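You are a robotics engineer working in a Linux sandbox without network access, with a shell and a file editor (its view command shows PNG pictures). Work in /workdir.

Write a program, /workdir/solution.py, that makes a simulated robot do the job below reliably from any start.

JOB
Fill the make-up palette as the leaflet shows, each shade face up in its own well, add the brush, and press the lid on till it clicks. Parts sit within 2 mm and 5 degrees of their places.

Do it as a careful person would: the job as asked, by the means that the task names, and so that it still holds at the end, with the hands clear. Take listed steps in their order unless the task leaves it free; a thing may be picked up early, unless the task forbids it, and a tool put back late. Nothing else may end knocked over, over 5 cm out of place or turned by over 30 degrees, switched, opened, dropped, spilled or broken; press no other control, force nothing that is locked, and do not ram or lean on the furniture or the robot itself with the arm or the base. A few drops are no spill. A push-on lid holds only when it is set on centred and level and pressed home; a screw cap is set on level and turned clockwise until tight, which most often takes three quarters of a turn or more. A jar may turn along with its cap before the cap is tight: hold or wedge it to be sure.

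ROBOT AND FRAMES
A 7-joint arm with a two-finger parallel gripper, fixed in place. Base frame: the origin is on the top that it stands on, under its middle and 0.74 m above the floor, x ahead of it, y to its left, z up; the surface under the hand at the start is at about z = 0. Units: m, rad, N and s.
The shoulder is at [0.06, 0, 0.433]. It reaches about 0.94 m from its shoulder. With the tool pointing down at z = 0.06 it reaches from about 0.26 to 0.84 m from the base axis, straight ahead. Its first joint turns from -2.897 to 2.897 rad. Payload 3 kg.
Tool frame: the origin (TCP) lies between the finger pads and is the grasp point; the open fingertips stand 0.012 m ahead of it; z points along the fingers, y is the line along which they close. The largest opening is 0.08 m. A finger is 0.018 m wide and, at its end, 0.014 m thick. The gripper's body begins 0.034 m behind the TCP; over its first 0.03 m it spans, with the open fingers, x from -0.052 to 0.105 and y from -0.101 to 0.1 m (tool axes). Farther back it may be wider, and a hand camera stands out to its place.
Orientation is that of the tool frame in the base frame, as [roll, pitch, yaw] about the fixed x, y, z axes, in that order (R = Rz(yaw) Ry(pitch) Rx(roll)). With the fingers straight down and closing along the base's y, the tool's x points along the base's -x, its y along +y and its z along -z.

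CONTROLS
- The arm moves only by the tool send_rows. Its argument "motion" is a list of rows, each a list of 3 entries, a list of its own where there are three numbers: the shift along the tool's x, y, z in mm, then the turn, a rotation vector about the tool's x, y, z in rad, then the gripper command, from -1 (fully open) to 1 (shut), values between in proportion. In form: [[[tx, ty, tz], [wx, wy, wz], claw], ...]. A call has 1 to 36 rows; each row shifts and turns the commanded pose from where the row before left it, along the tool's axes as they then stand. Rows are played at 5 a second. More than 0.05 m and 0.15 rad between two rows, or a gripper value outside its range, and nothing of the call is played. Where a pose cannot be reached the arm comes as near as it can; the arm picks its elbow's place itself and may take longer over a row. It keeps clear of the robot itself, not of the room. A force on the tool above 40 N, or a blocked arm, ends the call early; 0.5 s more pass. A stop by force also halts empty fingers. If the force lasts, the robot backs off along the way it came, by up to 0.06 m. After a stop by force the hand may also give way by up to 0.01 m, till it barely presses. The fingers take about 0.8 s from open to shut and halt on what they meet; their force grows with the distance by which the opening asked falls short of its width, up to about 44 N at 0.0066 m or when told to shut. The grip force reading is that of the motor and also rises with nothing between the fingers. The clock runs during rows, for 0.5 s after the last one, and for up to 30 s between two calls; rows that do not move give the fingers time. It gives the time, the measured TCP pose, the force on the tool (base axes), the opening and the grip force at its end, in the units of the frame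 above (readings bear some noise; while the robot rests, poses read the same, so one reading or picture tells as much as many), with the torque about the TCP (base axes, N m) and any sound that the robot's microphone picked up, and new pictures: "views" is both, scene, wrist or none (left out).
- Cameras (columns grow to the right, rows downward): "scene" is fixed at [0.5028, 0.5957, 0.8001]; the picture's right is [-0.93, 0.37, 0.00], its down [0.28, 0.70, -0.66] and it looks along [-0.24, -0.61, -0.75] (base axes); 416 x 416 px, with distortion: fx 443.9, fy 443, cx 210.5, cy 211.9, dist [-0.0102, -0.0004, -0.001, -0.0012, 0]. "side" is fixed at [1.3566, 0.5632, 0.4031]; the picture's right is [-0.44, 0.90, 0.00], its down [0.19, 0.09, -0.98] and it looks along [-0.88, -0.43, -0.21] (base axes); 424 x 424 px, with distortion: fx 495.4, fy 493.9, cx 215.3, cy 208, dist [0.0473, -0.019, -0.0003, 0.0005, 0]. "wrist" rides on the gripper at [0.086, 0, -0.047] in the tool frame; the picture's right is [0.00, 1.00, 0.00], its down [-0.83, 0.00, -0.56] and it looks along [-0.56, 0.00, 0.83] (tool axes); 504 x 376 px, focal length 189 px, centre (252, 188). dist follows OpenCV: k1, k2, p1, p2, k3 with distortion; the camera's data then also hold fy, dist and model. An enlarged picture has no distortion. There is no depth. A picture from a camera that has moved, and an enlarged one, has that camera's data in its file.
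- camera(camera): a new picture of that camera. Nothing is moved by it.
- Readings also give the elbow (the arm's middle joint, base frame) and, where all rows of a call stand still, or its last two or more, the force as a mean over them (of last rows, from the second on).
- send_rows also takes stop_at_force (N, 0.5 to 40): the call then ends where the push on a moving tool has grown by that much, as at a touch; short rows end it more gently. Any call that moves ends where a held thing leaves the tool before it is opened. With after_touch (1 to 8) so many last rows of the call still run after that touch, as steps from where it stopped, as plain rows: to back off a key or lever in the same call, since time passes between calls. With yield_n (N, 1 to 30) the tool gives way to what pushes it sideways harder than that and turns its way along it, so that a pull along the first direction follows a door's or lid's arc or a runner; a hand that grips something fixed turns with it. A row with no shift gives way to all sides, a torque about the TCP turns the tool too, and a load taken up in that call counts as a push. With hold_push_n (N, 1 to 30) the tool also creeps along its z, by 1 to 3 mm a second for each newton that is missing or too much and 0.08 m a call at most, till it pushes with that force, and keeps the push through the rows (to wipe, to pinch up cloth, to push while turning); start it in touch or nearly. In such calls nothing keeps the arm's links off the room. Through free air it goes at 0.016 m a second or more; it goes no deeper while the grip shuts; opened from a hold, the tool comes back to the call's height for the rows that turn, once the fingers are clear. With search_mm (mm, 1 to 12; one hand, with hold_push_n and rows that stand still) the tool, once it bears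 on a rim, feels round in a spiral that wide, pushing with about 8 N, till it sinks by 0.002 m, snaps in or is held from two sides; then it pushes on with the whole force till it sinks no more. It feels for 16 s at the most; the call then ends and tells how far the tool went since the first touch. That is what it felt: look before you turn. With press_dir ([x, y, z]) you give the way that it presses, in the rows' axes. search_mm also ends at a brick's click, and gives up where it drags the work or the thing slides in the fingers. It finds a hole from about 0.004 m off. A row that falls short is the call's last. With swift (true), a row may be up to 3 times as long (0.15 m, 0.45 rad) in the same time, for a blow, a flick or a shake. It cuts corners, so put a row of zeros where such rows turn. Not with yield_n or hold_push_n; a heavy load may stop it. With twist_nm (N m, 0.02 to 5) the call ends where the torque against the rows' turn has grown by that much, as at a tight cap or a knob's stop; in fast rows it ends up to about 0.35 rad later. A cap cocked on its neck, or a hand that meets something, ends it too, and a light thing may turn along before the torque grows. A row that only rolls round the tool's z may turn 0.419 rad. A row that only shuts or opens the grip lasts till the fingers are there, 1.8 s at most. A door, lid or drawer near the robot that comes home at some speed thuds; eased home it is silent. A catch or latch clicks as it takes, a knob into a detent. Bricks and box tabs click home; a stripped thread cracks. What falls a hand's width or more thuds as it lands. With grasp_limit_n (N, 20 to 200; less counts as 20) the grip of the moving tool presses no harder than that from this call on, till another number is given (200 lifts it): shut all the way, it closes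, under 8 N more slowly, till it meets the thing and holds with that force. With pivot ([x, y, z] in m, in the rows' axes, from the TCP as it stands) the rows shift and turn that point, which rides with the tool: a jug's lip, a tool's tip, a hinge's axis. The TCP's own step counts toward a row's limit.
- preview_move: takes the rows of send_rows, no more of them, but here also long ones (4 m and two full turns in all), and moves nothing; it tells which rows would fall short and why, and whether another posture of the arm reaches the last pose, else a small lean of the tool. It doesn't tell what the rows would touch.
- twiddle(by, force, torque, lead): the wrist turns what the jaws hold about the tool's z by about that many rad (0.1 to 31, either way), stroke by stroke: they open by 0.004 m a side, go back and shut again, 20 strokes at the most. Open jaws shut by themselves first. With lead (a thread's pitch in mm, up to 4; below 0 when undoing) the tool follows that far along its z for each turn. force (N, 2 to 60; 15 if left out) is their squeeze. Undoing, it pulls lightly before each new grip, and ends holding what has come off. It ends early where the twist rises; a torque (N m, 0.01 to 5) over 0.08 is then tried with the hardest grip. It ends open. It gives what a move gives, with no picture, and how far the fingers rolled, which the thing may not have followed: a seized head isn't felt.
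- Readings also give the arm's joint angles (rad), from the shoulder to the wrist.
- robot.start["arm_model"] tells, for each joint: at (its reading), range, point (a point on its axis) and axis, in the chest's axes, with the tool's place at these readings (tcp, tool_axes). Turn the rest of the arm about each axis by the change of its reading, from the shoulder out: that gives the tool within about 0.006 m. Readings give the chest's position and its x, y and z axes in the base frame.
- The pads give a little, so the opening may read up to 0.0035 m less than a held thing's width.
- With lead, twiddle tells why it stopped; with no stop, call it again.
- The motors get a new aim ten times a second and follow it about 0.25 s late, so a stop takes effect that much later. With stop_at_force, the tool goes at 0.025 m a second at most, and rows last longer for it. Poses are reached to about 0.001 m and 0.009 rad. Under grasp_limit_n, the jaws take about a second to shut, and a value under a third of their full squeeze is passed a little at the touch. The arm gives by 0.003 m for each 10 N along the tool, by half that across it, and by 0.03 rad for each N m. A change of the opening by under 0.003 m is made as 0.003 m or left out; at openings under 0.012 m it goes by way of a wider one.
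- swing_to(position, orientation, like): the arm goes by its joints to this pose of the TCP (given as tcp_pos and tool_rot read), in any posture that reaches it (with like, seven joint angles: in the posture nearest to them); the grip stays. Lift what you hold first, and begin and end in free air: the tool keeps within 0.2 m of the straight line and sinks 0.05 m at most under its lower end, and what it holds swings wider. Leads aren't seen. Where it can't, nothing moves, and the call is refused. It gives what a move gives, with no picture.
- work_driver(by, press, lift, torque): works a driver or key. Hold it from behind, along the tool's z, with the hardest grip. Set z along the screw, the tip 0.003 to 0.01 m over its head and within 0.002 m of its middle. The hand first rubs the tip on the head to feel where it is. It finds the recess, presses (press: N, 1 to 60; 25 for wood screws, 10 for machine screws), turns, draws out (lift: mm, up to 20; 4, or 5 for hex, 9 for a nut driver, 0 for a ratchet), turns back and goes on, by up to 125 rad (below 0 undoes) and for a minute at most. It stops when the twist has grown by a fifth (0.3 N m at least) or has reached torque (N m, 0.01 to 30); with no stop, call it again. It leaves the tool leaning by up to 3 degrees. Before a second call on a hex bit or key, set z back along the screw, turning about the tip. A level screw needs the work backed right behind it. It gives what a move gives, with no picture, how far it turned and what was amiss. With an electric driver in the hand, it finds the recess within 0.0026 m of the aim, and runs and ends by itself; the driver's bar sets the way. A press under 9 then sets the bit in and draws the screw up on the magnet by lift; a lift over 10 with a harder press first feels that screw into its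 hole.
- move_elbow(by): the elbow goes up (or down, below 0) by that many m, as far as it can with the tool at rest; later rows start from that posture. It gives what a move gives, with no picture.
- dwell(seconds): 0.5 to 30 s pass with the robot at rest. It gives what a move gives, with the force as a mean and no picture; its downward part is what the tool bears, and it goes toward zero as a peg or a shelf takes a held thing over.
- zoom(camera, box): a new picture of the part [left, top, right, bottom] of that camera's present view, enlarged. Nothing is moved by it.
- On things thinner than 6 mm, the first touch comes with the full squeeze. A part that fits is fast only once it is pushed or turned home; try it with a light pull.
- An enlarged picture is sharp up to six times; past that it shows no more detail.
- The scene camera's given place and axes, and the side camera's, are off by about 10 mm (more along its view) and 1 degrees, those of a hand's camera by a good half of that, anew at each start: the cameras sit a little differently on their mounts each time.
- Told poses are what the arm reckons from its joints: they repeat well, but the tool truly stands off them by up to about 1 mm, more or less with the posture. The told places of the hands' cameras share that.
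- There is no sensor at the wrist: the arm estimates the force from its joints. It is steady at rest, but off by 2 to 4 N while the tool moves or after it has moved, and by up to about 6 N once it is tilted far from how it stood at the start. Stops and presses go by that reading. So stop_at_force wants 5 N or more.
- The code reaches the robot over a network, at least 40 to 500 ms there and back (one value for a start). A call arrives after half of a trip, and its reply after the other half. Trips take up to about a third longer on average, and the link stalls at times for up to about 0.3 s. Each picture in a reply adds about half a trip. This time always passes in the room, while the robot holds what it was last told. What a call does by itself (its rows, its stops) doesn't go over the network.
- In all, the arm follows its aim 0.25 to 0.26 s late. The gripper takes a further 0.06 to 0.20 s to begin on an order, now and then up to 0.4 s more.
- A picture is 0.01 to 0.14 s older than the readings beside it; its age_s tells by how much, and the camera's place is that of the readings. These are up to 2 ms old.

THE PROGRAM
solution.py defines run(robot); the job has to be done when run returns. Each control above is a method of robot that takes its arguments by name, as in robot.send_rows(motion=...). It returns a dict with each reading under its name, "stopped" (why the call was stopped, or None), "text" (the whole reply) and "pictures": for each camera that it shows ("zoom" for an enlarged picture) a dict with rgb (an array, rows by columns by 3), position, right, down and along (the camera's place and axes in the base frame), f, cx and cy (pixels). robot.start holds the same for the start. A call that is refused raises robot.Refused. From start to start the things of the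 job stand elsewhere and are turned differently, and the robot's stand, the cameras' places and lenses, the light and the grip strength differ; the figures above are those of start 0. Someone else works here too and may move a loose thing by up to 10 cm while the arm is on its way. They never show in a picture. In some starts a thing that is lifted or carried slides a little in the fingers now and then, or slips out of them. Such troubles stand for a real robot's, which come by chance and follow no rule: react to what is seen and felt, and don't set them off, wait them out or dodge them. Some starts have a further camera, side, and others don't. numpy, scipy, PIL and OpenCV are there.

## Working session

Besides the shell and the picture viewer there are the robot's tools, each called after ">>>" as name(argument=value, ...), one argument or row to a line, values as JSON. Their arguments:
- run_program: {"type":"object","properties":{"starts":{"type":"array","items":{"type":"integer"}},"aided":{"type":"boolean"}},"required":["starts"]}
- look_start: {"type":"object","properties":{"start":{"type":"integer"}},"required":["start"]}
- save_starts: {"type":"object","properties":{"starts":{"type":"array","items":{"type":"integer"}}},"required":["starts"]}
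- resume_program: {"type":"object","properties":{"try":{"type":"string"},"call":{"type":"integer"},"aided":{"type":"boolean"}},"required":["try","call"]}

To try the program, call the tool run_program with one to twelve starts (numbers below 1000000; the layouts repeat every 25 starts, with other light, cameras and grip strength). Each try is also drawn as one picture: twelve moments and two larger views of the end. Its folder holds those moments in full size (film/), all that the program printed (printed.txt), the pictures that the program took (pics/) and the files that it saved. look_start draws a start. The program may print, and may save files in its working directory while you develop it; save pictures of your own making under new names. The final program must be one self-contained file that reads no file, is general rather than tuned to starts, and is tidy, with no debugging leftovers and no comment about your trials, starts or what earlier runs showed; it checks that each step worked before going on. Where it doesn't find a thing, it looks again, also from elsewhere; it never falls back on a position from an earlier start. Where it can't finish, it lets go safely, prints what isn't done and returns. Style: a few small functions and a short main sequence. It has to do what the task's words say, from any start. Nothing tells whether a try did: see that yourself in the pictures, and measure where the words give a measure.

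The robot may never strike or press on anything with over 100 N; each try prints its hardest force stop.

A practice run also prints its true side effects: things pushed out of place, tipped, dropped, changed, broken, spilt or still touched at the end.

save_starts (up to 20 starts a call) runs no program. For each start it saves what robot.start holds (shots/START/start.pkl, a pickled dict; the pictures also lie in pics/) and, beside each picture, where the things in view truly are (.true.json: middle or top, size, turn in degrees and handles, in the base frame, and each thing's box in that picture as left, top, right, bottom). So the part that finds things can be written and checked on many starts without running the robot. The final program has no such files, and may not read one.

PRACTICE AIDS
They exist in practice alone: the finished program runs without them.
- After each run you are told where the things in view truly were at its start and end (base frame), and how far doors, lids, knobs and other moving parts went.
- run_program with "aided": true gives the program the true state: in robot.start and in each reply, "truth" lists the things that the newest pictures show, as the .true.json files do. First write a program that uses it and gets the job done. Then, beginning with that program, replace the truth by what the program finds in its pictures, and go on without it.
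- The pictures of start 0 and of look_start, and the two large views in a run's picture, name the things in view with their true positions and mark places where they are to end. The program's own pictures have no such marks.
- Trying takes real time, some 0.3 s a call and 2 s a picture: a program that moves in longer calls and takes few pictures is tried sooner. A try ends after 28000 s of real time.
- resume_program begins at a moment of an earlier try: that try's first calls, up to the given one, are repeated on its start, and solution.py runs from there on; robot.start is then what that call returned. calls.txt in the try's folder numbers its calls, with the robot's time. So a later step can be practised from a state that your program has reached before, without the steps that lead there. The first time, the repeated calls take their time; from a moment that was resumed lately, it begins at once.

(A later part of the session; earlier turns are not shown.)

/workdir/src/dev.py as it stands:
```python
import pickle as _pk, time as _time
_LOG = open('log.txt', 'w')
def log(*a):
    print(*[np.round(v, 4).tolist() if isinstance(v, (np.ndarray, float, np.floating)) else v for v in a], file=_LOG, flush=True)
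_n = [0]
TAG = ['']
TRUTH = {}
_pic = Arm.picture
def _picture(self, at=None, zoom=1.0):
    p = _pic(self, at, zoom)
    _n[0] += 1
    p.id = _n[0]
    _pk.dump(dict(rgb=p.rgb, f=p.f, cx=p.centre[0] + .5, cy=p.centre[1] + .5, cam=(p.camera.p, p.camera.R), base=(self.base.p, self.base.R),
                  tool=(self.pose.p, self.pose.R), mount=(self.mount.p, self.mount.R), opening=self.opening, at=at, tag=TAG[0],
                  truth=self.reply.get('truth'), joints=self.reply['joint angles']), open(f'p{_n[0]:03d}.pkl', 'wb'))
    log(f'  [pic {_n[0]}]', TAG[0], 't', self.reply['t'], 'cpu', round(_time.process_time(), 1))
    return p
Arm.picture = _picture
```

View /workdir/tmp/m.png

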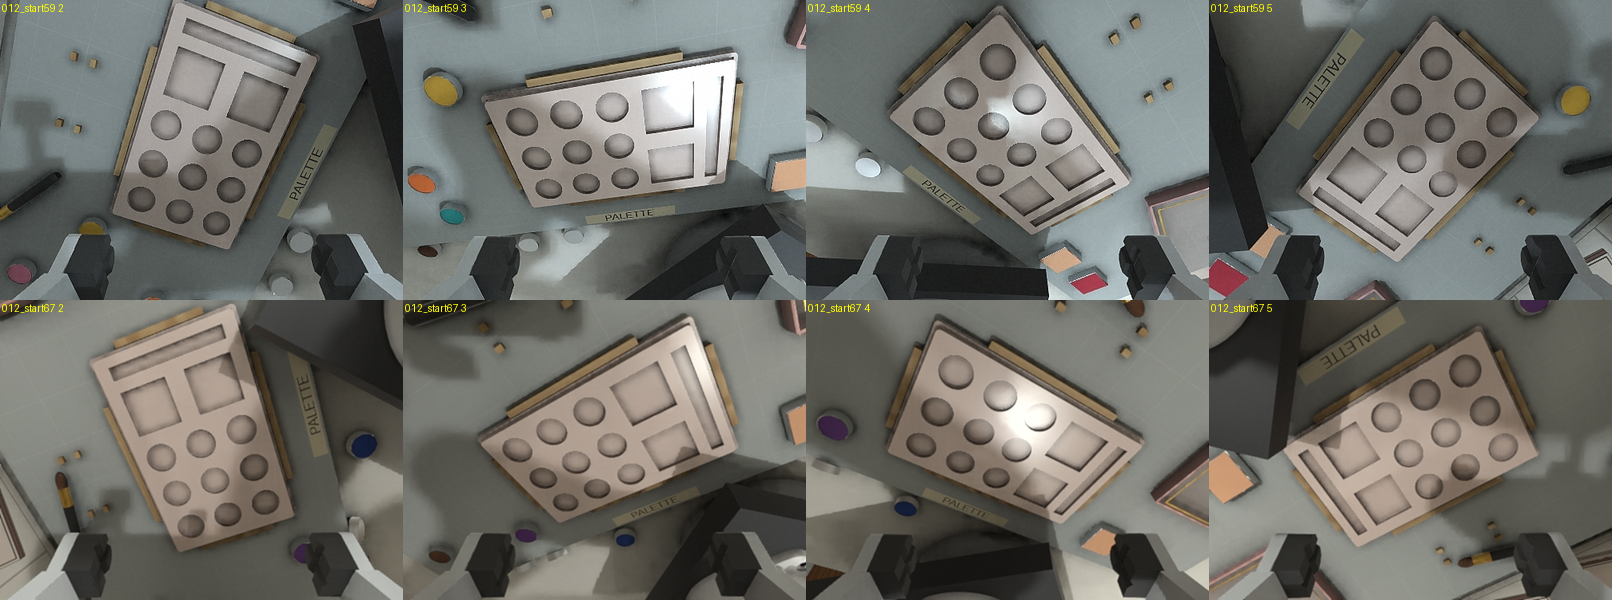

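```bash
cd /workdir; ls; ls src tmp runs; cat build.sh; cat src/a_core.py
```

```text
__pycache__
build.sh
log.txt
pics
runs
shots
solution.py
src
start0
tmp
runs:
003_start9
004_start0
005_start0
006_start0
007_start0
008_start17
008_start5
009_start12
009_start16
009_start24
009_start30
009_start32
009_start34
009_start36
009_start42
009_start44
009_start46
010_start16
010_start5
010_start9
011_start1
012_start55
012_start59
012_start61
012_start63
012_start64
012_start67
012_start69
012_start71
012_start84

src:
a_core.py
b_vision.py
c_parts.py
d_room.py
dev.py
e_case.py
f_find.py
g_plan.py
h_steps.py

tmp:
b_alt.py
b_old.py
ba.py
ba2.py
col1.py
dims.py
dims2.py
dims3.py
dims4.py
ex1.py
ex2.py
ex3.py
exlib.py
g1.py
g2.py
jl.py
keep.pkl
m.png
m2.png
main1.py
main2.py
main3.py
mont.py
o1.txt
o2.txt
odd.py
off.py
old_case.py
ov.py
ov2.py
plan_test.py
pm.py
recal.pkl
rect.py
scenes0.png
scenes1.png
scenes2.png
spots.py
t1.py
t2.py
t3.py
t4.py
t5.py
t6.py
t7.py
t8.py
t9.py
tab.py
tab2.py
vis.py
why.py
why2.py
#!/bin/bash
# build.sh [main]  -> dev solution.py
cd /workdir; cat src/[a-y]_*.py src/dev.py ${1:-src/z_main.py} > solution.py; python3 -m py_compile solution.py && wc -l solution.py
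"""Fills the make-up palette as its leaflet shows, adds the brush and presses the lid on.

Places are given in the case's frame: origin on the table under the middle of the case,
x toward the brush slot, y toward the leaflet, z up. Units are m and rad.
"""
from copy import copy
from dataclasses import dataclass, field
from functools import cache
from itertools import product

import cv2
import numpy as np
from scipy.ndimage import map_coordinates, maximum_filter
from scipy.optimize import least_squares
from scipy.spatial.transform import Rotation

AHEAD, LEFT, UP = np.eye(3)

# The work place.
BOARD = (-0.365, 0.365, -0.130, 0.210)
BOARD_TOP, CASE_TOP = 0.018, 0.032
CASE = (-0.117, 0.117, -0.074, 0.074)

# The leaflet's steps in their order, each with the middle of its well.
PLAN = {
    "white": (-0.085, 0.044), "gold": (-0.041, 0.044), "orange": (0.003, 0.044),
    "pink": (-0.085, 0.0), "purple": (-0.041, 0.0), "brown": (0.003, 0.0),
    "teal": (-0.085, -0.044), "blue": (-0.041, -0.044), "black": (0.003, -0.044),
    "berry": (0.055, 0.033), "peach": (0.055, -0.033), "brush": (0.097, 0.0),
}
BLUSHERS = ("berry", "peach")
WELL_RADIUS, SQUARE_WELL, SLOT = 0.01535, (0.02347, 0.02347), (0.0066, 0.0569)

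# The robot, in its base frame, and its hand, in the tool frame.
SHOULDER = np.array([0.06, 0.0, 0.433])
FINGERTIP = 0.012


class Trouble(Exception):
    """A step did not work; the text says why."""


# ---------------------------------------------------------------- geometry

def turn(vector):
    return Rotation.from_rotvec(vector).as_matrix()


def turn_between(start, end):
    """The rotation vector, in the axes of start, that leads to end."""
    return Rotation.from_matrix(start.T @ end).as_rotvec()


def unit(v):
    return v / (np.linalg.norm(v, axis=-1, keepdims=True) + 1e-12)


def tipping(a, b):
    """The shortest rotation vector that takes direction a to direction b."""
    axis = np.cross(a, b)
    if np.linalg.norm(axis) < 1e-9:
        axis = np.array([1e-9, 0.0, 0.0])
    return np.arctan2(np.linalg.norm(axis), a @ b) * axis / np.linalg.norm(axis)


def wrap(angle, middle=0.0, period=2 * np.pi):
    return middle + (angle - middle + period / 2) % period - period / 2


def heading(v):
    return np.arctan2(v[1], v[0])


def tool_axes(yaw, pitch=0.0, roll=0.0):
    """Fingers down and the camera looking toward yaw; a positive pitch raises the camera."""
    return turn(yaw * UP) @ np.diag([-1.0, 1, -1]) @ turn([0, pitch, 0]) @ turn([roll, 0, 0])


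@dataclass
class Pose:
    p: np.ndarray
    R: np.ndarray = field(default_factory=lambda: np.eye(3))

    def __call__(self, points):
        return np.asarray(points) @ self.R.T + self.p

    def __mul__(self, other):
        if isinstance(other, Solid):
            return Solid(self * other.pose, other.half, other.round)
        return Pose(self(other.p), self.R @ other.R)

    @property
    def inverse(self):
        return Pose(-self.R.T @ self.p, self.R.T)

    @property
    def tilt(self):
        return np.arccos(np.clip(self.R[2, 2], -1, 1))

    def moved(self, shift, spin=(0.0, 0.0, 0.0)):
        return Pose(self.p + shift, turn(spin) @ self.R)


@dataclass
class Solid:
    """A box, or a cylinder about its z, with these half sizes."""
    pose: Pose
    half: np.ndarray
    round: bool = False

    def distance(self, points):
        x, y, z = np.abs((points - self.pose.p) @ self.pose.R).T
        if self.round:
            x, y = np.hypot(x, y), 0 * y
        q = np.array([x - self.half[0], y - self.half[1], z - self.half[2]])
        return np.sqrt(np.square(np.maximum(q, 0)).sum(0)) + np.minimum(q.max(0), 0)

    def reach(self, direction):
        """How far it reaches in a direction."""
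        own = np.abs(direction @ self.pose.R) * self.half
        return self.pose.p @ direction + own[2] + (np.hypot(*own[:2]) if self.round else own[:2].sum())

    def hides(self, points, eye):
        start = self.pose.inverse(eye)
        ray = self.pose.inverse(points) - start + 1e-12
        a, b = (-self.half - start) / ray, (self.half - start) / ray
        return np.maximum(np.minimum(a, b).max(-1), 0) < np.minimum(np.maximum(a, b).min(-1), 1)


def box(x, y, z):
    """The solid that spans these ranges."""
    ranges = np.sort([x, y, z])
    return Solid(Pose(ranges.mean(1)), np.ptp(ranges, axis=1) / 2)


def disc(radius, half_height):
    return Solid(Pose(np.zeros(3)), np.array([radius, radius, half_height]), round=True)


def ring(radius, z=0.0, count=48):
    """Points of a circle and their outward directions."""
    a = np.linspace(0, 2 * np.pi, count, endpoint=False)
    out = np.c_[np.cos(a), np.sin(a), 0 * a]
    return out * radius + z * UP, out


def frame(half_x, half_y, z=0.0, gap=0.003, trim=0.002):
    """Points along the sides of a rectangle and their outward directions."""
    points, out = [], []
    for (across, along), axis, sign in product([(half_x, half_y)], (0, 1), (-1, 1)):
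        if axis:
            across, along = along, across
        t = np.linspace(trim - along, along - trim, max(int(2 * along / gap), 4))
        side = np.zeros((len(t), 3))
        side[:, axis], side[:, 1 - axis], side[:, 2] = sign * across, t, z
        points.append(side)
        out.append(np.tile(sign * np.eye(3)[axis], (len(t), 1)))
    return np.vstack(points), np.vstack(out)


def block(x, y, z, gap=1.0):
    """A grid of points that fills the box with these ranges."""
    ticks = [np.linspace(*r, int(abs(r[1] - r[0]) / gap) + 2) for r in (x, y, z)]
    return np.stack(np.meshgrid(*ticks), -1).reshape(-1, 3)


def well_rim(name):
    if name == "brush":
        points, out = frame(*SLOT)
    else:
        points, out = frame(*SQUARE_WELL) if name in BLUSHERS else ring(WELL_RADIUS, count=36)
    return points + [*PLAN[name], CASE_TOP], out


# ---------------------------------------------------------------- pictures

class Picture:
    """A picture with the pose of its camera (right, down, along)."""

    def __init__(self, data, camera):
        self.rgb, self.camera = data["rgb"], camera
        self.f, self.centre = data["f"], np.array([data["cx"], data["cy"]]) - 0.5
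        self.size = np.array(self.rgb.shape[1::-1])
        self.smooth = cv2.GaussianBlur(self.rgb.astype(np.float32), (0, 0), 0.8)
        self.in_the_way = []

    def project(self, points, camera=None):
        q = (camera or self.camera).inverse(points)
        return self.f * q[..., :2] / np.maximum(q[..., 2:], 1e-3) + self.centre

    def on_plane(self, pixels, z):
        rays = np.insert((np.asarray(pixels) - self.centre) / self.f, 2, 1.0, axis=-1)
        rays = rays @ self.camera.R.T
        return self.camera.p + rays * (z - self.camera.p[2]) / rays[..., 2:]

    def shows(self, points, margin=3):
        pixels = self.project(points)
        seen = np.all((pixels > margin) & (pixels < self.size - 1 - margin), axis=-1)
        for solid in self.in_the_way:
            seen &= ~solid.hides(points, self.camera.p)
        return seen

    def colours(self, pixels):
        at = [pixels[..., 1], pixels[..., 0]]
        return np.stack([map_coordinates(self.smooth[..., k], at, order=1, mode="nearest")
                         for k in range(self.smooth.shape[2])], -1)

    def seen_from(self, frame):
        """The same picture with its camera given in another frame."""
        other = copy(self)
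        other.camera = frame.inverse * self.camera
        other.in_the_way = [frame.inverse * solid for solid in self.in_the_way]
        return other

    def yellowness(self):
        """The same picture with one channel in which gold stands out."""
        other = copy(self)
        other.smooth = np.maximum(20 + 100 * np.log((self.smooth[..., 1:2] + 8) / (self.smooth[..., 2:] + 8)), 0)
        return other

    def from_above(self, area, z, step):
        """The plane at height z as a map (columns along x, rows along y), and what is in view."""
        x, y = np.meshgrid(np.arange(*area[:2], step), np.arange(*area[2:], step))
        points = np.dstack([x, y, 0 * x + z])
        pixels = self.project(points).astype(np.float32)
        flat = cv2.remap(self.smooth, pixels, None, cv2.INTER_LINEAR, borderMode=cv2.BORDER_REPLICATE)
        return flat.reshape(*x.shape, -1), self.shows(points)


def told_camera(data):
    axes = np.c_[data["right"], data["down"], data["along"]]
    return Pose(np.array(data["position"], float), Rotation.from_matrix(axes).as_matrix())


def told_tool(reply):
    return Pose(np.array(reply["tcp_pos"]), Rotation.from_euler("xyz", reply["tool_rot"]).as_matrix())


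# ---------------------------------------------------------------- the arm

def rows_along(poses, claw):
    return [[list(a.R.T @ (b.p - a.p) * 1000), list(turn_between(a.R, b.R)), float(claw)]
            for a, b in zip(poses, poses[1:])]


def straight(a, b, step=0.04, step_turn=0.13):
    """The poses after a on the straight way to b."""
    spin = turn_between(a.R, b.R)
    count = int(max(np.linalg.norm(b.p - a.p) / step, np.linalg.norm(spin) / step_turn)) + 1
    return [Pose(a.p + (b.p - a.p) * t, a.R @ turn(spin * t)) for t in np.arange(1, count + 1) / count]


def to_polar(pose):
    """Bearing, radius, height, yaw and lean of a tool pose as seen from the shoulder."""
    offset = pose.p - SHOULDER
    R = turn(-heading(offset) * UP) @ pose.R
    lean = tipping(-UP, R[:, 2])
    yaw = wrap(heading(-(turn(-lean) @ R)[:, 0]), np.pi / 4)
    return np.array([heading(offset), np.hypot(*offset[:2]), pose.p[2], yaw, *lean[:2]])


def from_polar(values):
    bearing, radius, z, yaw, *lean = values
    swing = turn(bearing * UP)
    return Pose(swing @ [radius, 0, z] + [SHOULDER[0], 0, 0], swing @ turn([*lean, 0]) @ tool_axes(yaw))


class Arm:
    """The robot, moved and asked for pictures in the case's frame."""

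    def __init__(self, robot):
        self.robot, self.reply, self.claw = robot, robot.start, -1.0
        self.base = Pose(np.zeros(3))
        self.lens = robot.start["pictures"]["wrist"]
        self.told_mount = told_tool(robot.start).inverse * told_camera(self.lens)
        self.mount_error = Pose(np.zeros(3))

    @property
    def pose(self):
        return self.base * told_tool(self.reply)

    @property
    def mount(self):
        return self.told_mount * self.mount_error

    @property
    def opening(self):
        return self.reply["opening"]

    def follow(self, poses, **options):
        """Moves through the poses; returns why it was stopped, or None."""
        rows = rows_along([self.pose, *poses], self.claw)
        for first in range(0, len(rows), 36):
            self.reply = self.robot.send_rows(motion=rows[first:first + 36], **options)
            if self.reply["stopped"]:
                break
        return self.reply["stopped"]

    def go(self, goal, step=0.03, **options):
        return self.follow(straight(self.pose, goal, step), **options)

    def set_jaws(self, opening, **options):
        self.claw = float(np.clip(1 - opening / 0.04, -1, 1))
        self.reply = self.robot.send_rows(motion=[[[0, 0, 0], [0, 0, 0], self.claw]] * 2, **options)

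    def raise_elbow(self):
        """Brings the elbow back up where it has swung far to the side."""
        if abs(self.reply["joint angles"][2]) > 0.7:
            log('   elbow', np.array(self.reply["joint angles"]), np.array(self.reply["elbow"]))
            self.reply = self.robot.move_elbow(by=0.3)
            log('     ->', np.array(self.reply["joint angles"]), np.array(self.reply["elbow"]), self.reply["t"])

    def route(self, goal, height):
        """The poses of a way to goal that swings round the robot at that height or above."""
        ends = [to_polar(self.base.inverse * pose) for pose in (self.pose, goal)]
        raised = [np.array(end) for end in ends]
        if np.linalg.norm(goal.p - self.pose.p) + 0.1 * abs(ends[0][3] - ends[1][3]) > 0.03:
            for values in raised:
                values[1:3] = np.clip(values[1], 0.27, 0.72), max(values[2], height)
        stops, poses = [ends[0], *raised, ends[1]], []
        for a, b in zip(stops, stops[1:]):
            d = np.abs(b - a)
            shift = np.linalg.norm([d[0] * max(a[1], b[1]), d[1], d[2]])
            spin = np.hypot(abs((b - a)[[0, 3]].sum()), np.hypot(*d[4:]) + d[0] * np.hypot(*a[4:]))
            count = int(np.ceil(max(shift / 0.04, spin / 0.115) - 1e-6))
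            poses += [self.base * from_polar(a + (b - a) * (k + 1) / count) for k in range(count)]
        return poses or [goal]

    def can_follow(self, poses):
        stride = len(poses) // 34 + 1
        kept = poses[::-1][::stride][::-1]
        reply = self.robot.preview_move(motion=rows_along([self.pose, *kept], self.claw))
        return "fall short" not in reply["text"]

    def picture(self, at=None, zoom=1.0):
        """A picture by the hand's camera, enlarged round the point at."""
        if at is None:
            data = self.robot.camera(camera="wrist")["pictures"]["wrist"]
        else:
            whole = Picture(self.lens, self.pose * self.mount)
            half = whole.size / zoom / 2
            middle = np.clip(whole.project(at), half, whole.size - half)
            box = [float(v) for v in (*(middle - half), *(middle + half))]
            data = self.robot.zoom(camera="wrist", box=box)["pictures"]["zoom"]
        return Picture(data, self.base * told_camera(data) * self.mount_error)
```

```bash
cd /workdir; cat src/b_vision.py src/c_parts.py
```

```text
# ---------------------------------------------------------------- finding outlines in pictures
# An outline is a function of the eye's place in a thing's own frame. It gives the points of the
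# edges that are seen from there and their directions, with the plainer side of each on its left.

def edge_maps(picture, area, z, step):
    """For each of twelve directions, a map of how clearly an edge crosses it in the plane at z."""
    flat, seen = picture.from_above(area, z, step)
    blurred = cv2.GaussianBlur(np.log(flat + 25), (0, 0), 0.7)
    dx, dy = (cv2.Sobel(blurred, cv2.CV_32F, *order, scale=1 / 8).reshape(flat.shape) for order in ((1, 0), (0, 1)))
    slopes = [np.linalg.norm(np.cos(a) * dx + np.sin(a) * dy, axis=2) for a in np.arange(12) * np.pi / 12]
    clear = [np.maximum(slopes[k] - 1.5 * slopes[k - 6], 0) * seen for k in range(12)]
    return [np.float32(c / (c + 0.025)) for c in clear]


def match(picture, outline, poses, reach, step):
    """Slides the outline of each pose over the level plane, by up to reach.

    Gives a map of the best scores and a function that gives the pose behind a cell of that map."""
    middle = np.mean([pose.p for pose in poses], axis=0)
    shapes = []
    for pose in poses:
        points, tangents = outline(pose.inverse(picture.camera.p))
        a, b = (picture.on_plane(picture.project(pose(q)), middle[2]) for q in (points, points + 1e-4 * tangents))
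        direction = np.round(heading((b - a).T) / np.pi * 12 + 6).astype(int) % 12
        shapes.append(np.c_[np.round((a - middle)[:, :2] / step).astype(int), direction])
    slide, pad = int(reach / step), min(max(np.abs(shape[:, :2]).max() for shape in shapes), 400)
    half = (slide + pad) * step
    maps = edge_maps(picture, (middle[0] - half, middle[0] + half + step / 2,
                               middle[1] - half, middle[1] + half + step / 2), middle[2], step)
    scores = np.ones((len(poses), 2 * slide + 1, 2 * slide + 1), np.float32)
    for score, shape in zip(scores, shapes):
        shape = np.clip(shape, -pad, pad) + [pad, pad, 0]
        sector = (shape[:, 2] - np.bincount(shape[:, 2]).argmax() + 1) % 12 // 3
        groups = [shape[sector == k] for k in range(4) if np.sum(sector == k) > 3]
        for group in groups:
            score *= sum(maps[k][y:y + 2 * slide + 1, x:x + 2 * slide + 1] for x, y, k in group) / len(group)
        score **= 1 / len(groups)
    return scores, lambda k, row, column: poses[k].moved(np.array([column - slide, row - slide, 0]) * step)


def best_matches(pictures, outline, poses, reach, step, count=1):
    """The count poses that match best, each slid to its best place in the first picture, with scores."""
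    scores, pose_at = match(pictures[0], outline, poses, reach, step)
    poses = [pose_at(k, *np.unravel_index(score.argmax(), score.shape)) for k, score in enumerate(scores)]
    scores = np.mean([scores.max((1, 2))] + [match(picture, outline, poses, 3 * step, step)[0].max((1, 2))
                                             for picture in pictures[1:]], axis=0)
    return [(scores[k], poses[k]) for k in np.argsort(-scores)[:count]]


def find_edges(picture, points, tangents, reach):
    """Looks across each point, from its plain side on, for the first strong edge.

    Gives its pixel, the normal there and its strength."""
    pixels = picture.project(points)
    normals = unit(picture.project(points + 1e-4 * tangents) - pixels)[:, ::-1] * [-1, 1]
    reach = max(reach * picture.f / np.linalg.norm(points.mean(0) - picture.camera.p), 1.5)
    steps = np.arange(-reach - 0.5, reach + 0.51, 0.25)
    profile = picture.colours(pixels[:, None] + steps[:, None] * normals[:, None])
    slope = np.linalg.norm(profile[:, 4:] - profile[:, :-4], axis=2) / np.sqrt(profile.shape[2])
    before, middle, after = slope[:, :-2], slope[:, 1:-1], slope[:, 2:]
    peaks = (middle > before) & (middle >= after) & (middle > 0.5 * slope.max(1, keepdims=True))
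    first = np.arange(len(points)), peaks.argmax(1)
    shift = 0.5 * (after - before)[first] / np.maximum((2 * middle - before - after)[first], 1e-6)
    offsets = steps[3:][first[1]] + 0.25 * np.clip(shift, -0.5, 0.5)
    return pixels + offsets[:, None] * normals, normals, middle[first] * peaks.any(1)


def fit(pictures, outline, start, spread, reaches):
    """Fits a pose to the edges near its outline; spread is how far its six values may be off.

    Each camera but the last may shift a little. Gives the pose and how well the edges bear it
    out, from 0 to 1."""
    spread = np.r_[spread, [0.0002] * 3 * (len(pictures) - 1)]
    x, prior, support = 0 * spread, 1 / np.square(spread), 0.0

    def poses(x):
        return [start.moved(x[:3] + shift, x[3:6]) for shift in (*x[6:].reshape(-1, 3), 0)]

    def misses(x):
        return np.concatenate([np.sum((picture.project(pose(points)) - found) * normals, 1)
                               for pose, (picture, points, found, normals, _) in zip(poses(x), seen)])

    for reach in reaches:
        seen = []
        for picture, pose in zip(pictures, poses(x)):
            points, tangents = outline(pose.inverse(picture.camera.p))
            free = picture.shows(pose(points))
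            if free.sum() < 8:
                return pose, 0.0
            points, tangents = points[free], tangents[free]
            seen.append((picture, points, *find_edges(picture, pose(points), tangents @ pose.R.T, reach)))
        strength = np.concatenate([view[-1] for view in seen])
        trust = strength ** 2 / (strength ** 2 + 9)
        width = reach * picture.f / np.linalg.norm(pose.p - picture.camera.p)
        for scale in np.maximum(width * np.array([1, 0.5, 0.25, 0.15]), 0.5):
            miss = misses(x)
            slopes = np.transpose([(misses(x + d) - miss) / 1e-6 for d in np.eye(len(x)) * 1e-6])
            weight = trust / (1 + (miss / scale) ** 2)
            x = x - np.linalg.solve(slopes.T * weight @ slopes + np.diag(prior), slopes.T @ (weight * miss) + prior * x)
        support = np.mean(trust / (1 + (misses(x) / 0.8) ** 4))
    return poses(x)[-1], support


def fixed_outline(*pieces):
    """An outline that looks the same from everywhere, from points and the ways off their plain sides."""
    points, outward = (np.vstack(part) for part in zip(*pieces))
    return lambda eye: (points, np.cross(UP, outward))


# ---------------------------------------------------------------- the parts

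def pan_outline(loop, face, bottom, wall):
    """The outline of a pan; its face, its bottom and the foot of its wall are each a size and a height."""
    face, bottom, (foot, out), (top, _) = loop(*face), loop(*bottom), loop(*wall), loop(wall[0], face[1])

    def outline(eye):
        facing = np.sum((eye - foot) * out, 1) > 0
        along = np.cross(UP, out[facing])
        if eye[2] > 0:
            pieces = [(face[0], np.cross(UP, face[1])), (foot[facing], along)]
        else:
            pieces = [(bottom[0], np.cross(bottom[1], UP)), (foot[facing], along), (top[facing], -along)]
        for sign in (-1, 1) if loop is ring else ():
            last = np.flatnonzero(facing & ~np.roll(facing, sign))
            pieces += [(foot[last] * t + top[last] * (1 - t), np.tile(-sign * UP, (len(last), 1)))
                       for t in (0.2, 0.4, 0.6, 0.8)]
        return tuple(np.vstack(part) for part in zip(*pieces))
    return outline


def square(half, z):
    return frame(half, half, z)


def brush_outline(eye):
    """The brush's two sides, the ends of its ferrule and its own two ends."""
    toward = unit(eye * [0, 1, 1])
    side = np.cross(toward, AHEAD)
    pieces = [(x * AHEAD + sign * 0.006 * side, -sign * AHEAD)
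              for x in np.arange(-0.052, 0.025, 0.004) for sign in (-1, 1)]
    for x, radius in ((0.0148, 0.006), (0.0373, 0.0055)):
        pieces += [(x * AHEAD + radius * (np.cos(a) * toward + np.sin(a) * side),
                    np.cos(a) * side - np.sin(a) * toward) for a in np.linspace(-0.9, 0.9, 7)]
    pieces += [(sign * 0.0562 * AHEAD + y * side, sign * side) for sign in (-1, 1) for y in (-0.001, 0.001)]
    return tuple(np.array(part) for part in zip(*pieces))


def lid_outline():
    """Both edges of the lid's gold line, about the middle of its knob."""
    inner, outer = (frame(0.1083 + d, 0.0653 + d, -0.008, gap=0.006, trim=0.004) for d in (-0.0012, 0.0012))
    return fixed_outline(inner, (outer[0], -outer[1]))


def lying(tilts, yaws, spins=(0,)):
    """The axes of a thing that is spun about its own z, tilted and turned, all in degrees."""
    return [Rotation.from_euler("ZYZ", [yaw, tilt, spin], degrees=True).as_matrix()
            for tilt, spin in product(tilts, spins) for yaw in (yaws if tilt % 180 else [0])]


@dataclass(eq=False)
class Kind:
    """A sort of part. Its frame lies where it is gripped, with z out of its face."""
    shades: dict     # its names, each with the log ratios red / green and blue / green, against the case's
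    outline: object
    solids: list     # the first is what the fingers take
    turns: range     # the turns, in degrees, that leave it as it is
    grips: list      # where the hand may take it: from which direction, in degrees, and how far off its middle
    bite: float      # how much of its height the pads must cover
    seat: float      # its height in its place
    lies: list       # the ways in which it may lie
    span: float      # how wide a picture of it has to be

    @property
    def half(self):
        return self.solids[0].half

    def width(self, hold):
        """How wide it is between the fingers."""
        return round(2 * self.solids[0].reach(hold.R[1]), 4)

    def shown_in(self, picture):
        return picture.yellowness() if self is LID else picture

    def rise(self, axes):
        """How far its middle stands over its lowest point."""
        return max(solid.reach(-axes[2]) for solid in self.solids)


PAN = Kind(
    {"white": (-0.05, 0.02), "gold": (0.15, -0.8), "orange": (0.57, -0.56), "pink": (0.41, 0.21),
     "purple": (0.33, 0.67), "brown": (0.25, -0.18), "teal": (-1.0, 0.02), "blue": (-0.38, 0.64),
     "black": (-0.05, 0.02)},
    pan_outline(ring, (0.01425, 0.006), (0.0141, -0.006), (0.015, -0.004)), [disc(0.015, 0.006)],
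    turns=range(0, 360, 10), grips=[(0, 0.0)], bite=0.0055, seat=0.031,
    lies=lying((0, 20, 40, 52, 64, 78, 90, 180), range(0, 360, 15)), span=0.034)
BLUSHER = Kind(
    {"berry": (0.94, 0.24), "peach": (0.19, -0.16)},
    pan_outline(square, (0.02225, 0.005), (0.0221, -0.005), (0.023, -0.003)),
    [box((-0.023, 0.023), (-0.023, 0.023), (-0.005, 0.005))],
    turns=range(0, 360, 90), grips=[(0, 0.0), (0, -0.009), (0, 0.009), (45, 0.0)], bite=0.0045, seat=0.030,
    lies=lying((0,), (), range(0, 90, 5)) + lying((20, 36), range(0, 360, 90), range(0, 90, 6)), span=0.068)
BRUSH = Kind(
    {"brush": (0.2, -0.7)}, brush_outline, [box((-0.056, 0.056), (-0.006, 0.006), (-0.006, 0.006))],
    turns=range(1), grips=list(product((0, 180), (0.0, -0.012, 0.012, -0.024, 0.024, -0.04))), bite=0.0078, seat=0.031,
    lies=lying((0,), (), range(0, 360, 3)), span=0.12)
LID = Kind(
    {"lid": (0.2, -0.7)}, lid_outline(),
    [disc(0.011, 0.008), box((-0.1165, 0.1165), (-0.0735, 0.0735), (-0.028, -0.008))],
    turns=range(0, 360, 180), grips=list(product(range(0, 180, 15), [0.0])), bite=0.009, seat=0.060,
    lies=lying((0,), (), range(0, 180, 2)), span=0.26)
KINDS = (LID, BRUSH, BLUSHER, PAN)


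@dataclass(eq=False)
class Part:
    kind: Kind
    pose: Pose
    name: object = None  # None while its face is hidden
    placed: bool = False

    @property
    def solids(self):
        return [self.pose * solid for solid in self.kind.solids]

    @property
    def goal(self):
        yaw = np.pi / 2 if self.kind is BRUSH else 0.0
        return Pose(np.array([*PLAN.get(self.name, (0, 0)), self.kind.seat]), turn(yaw * UP))
```

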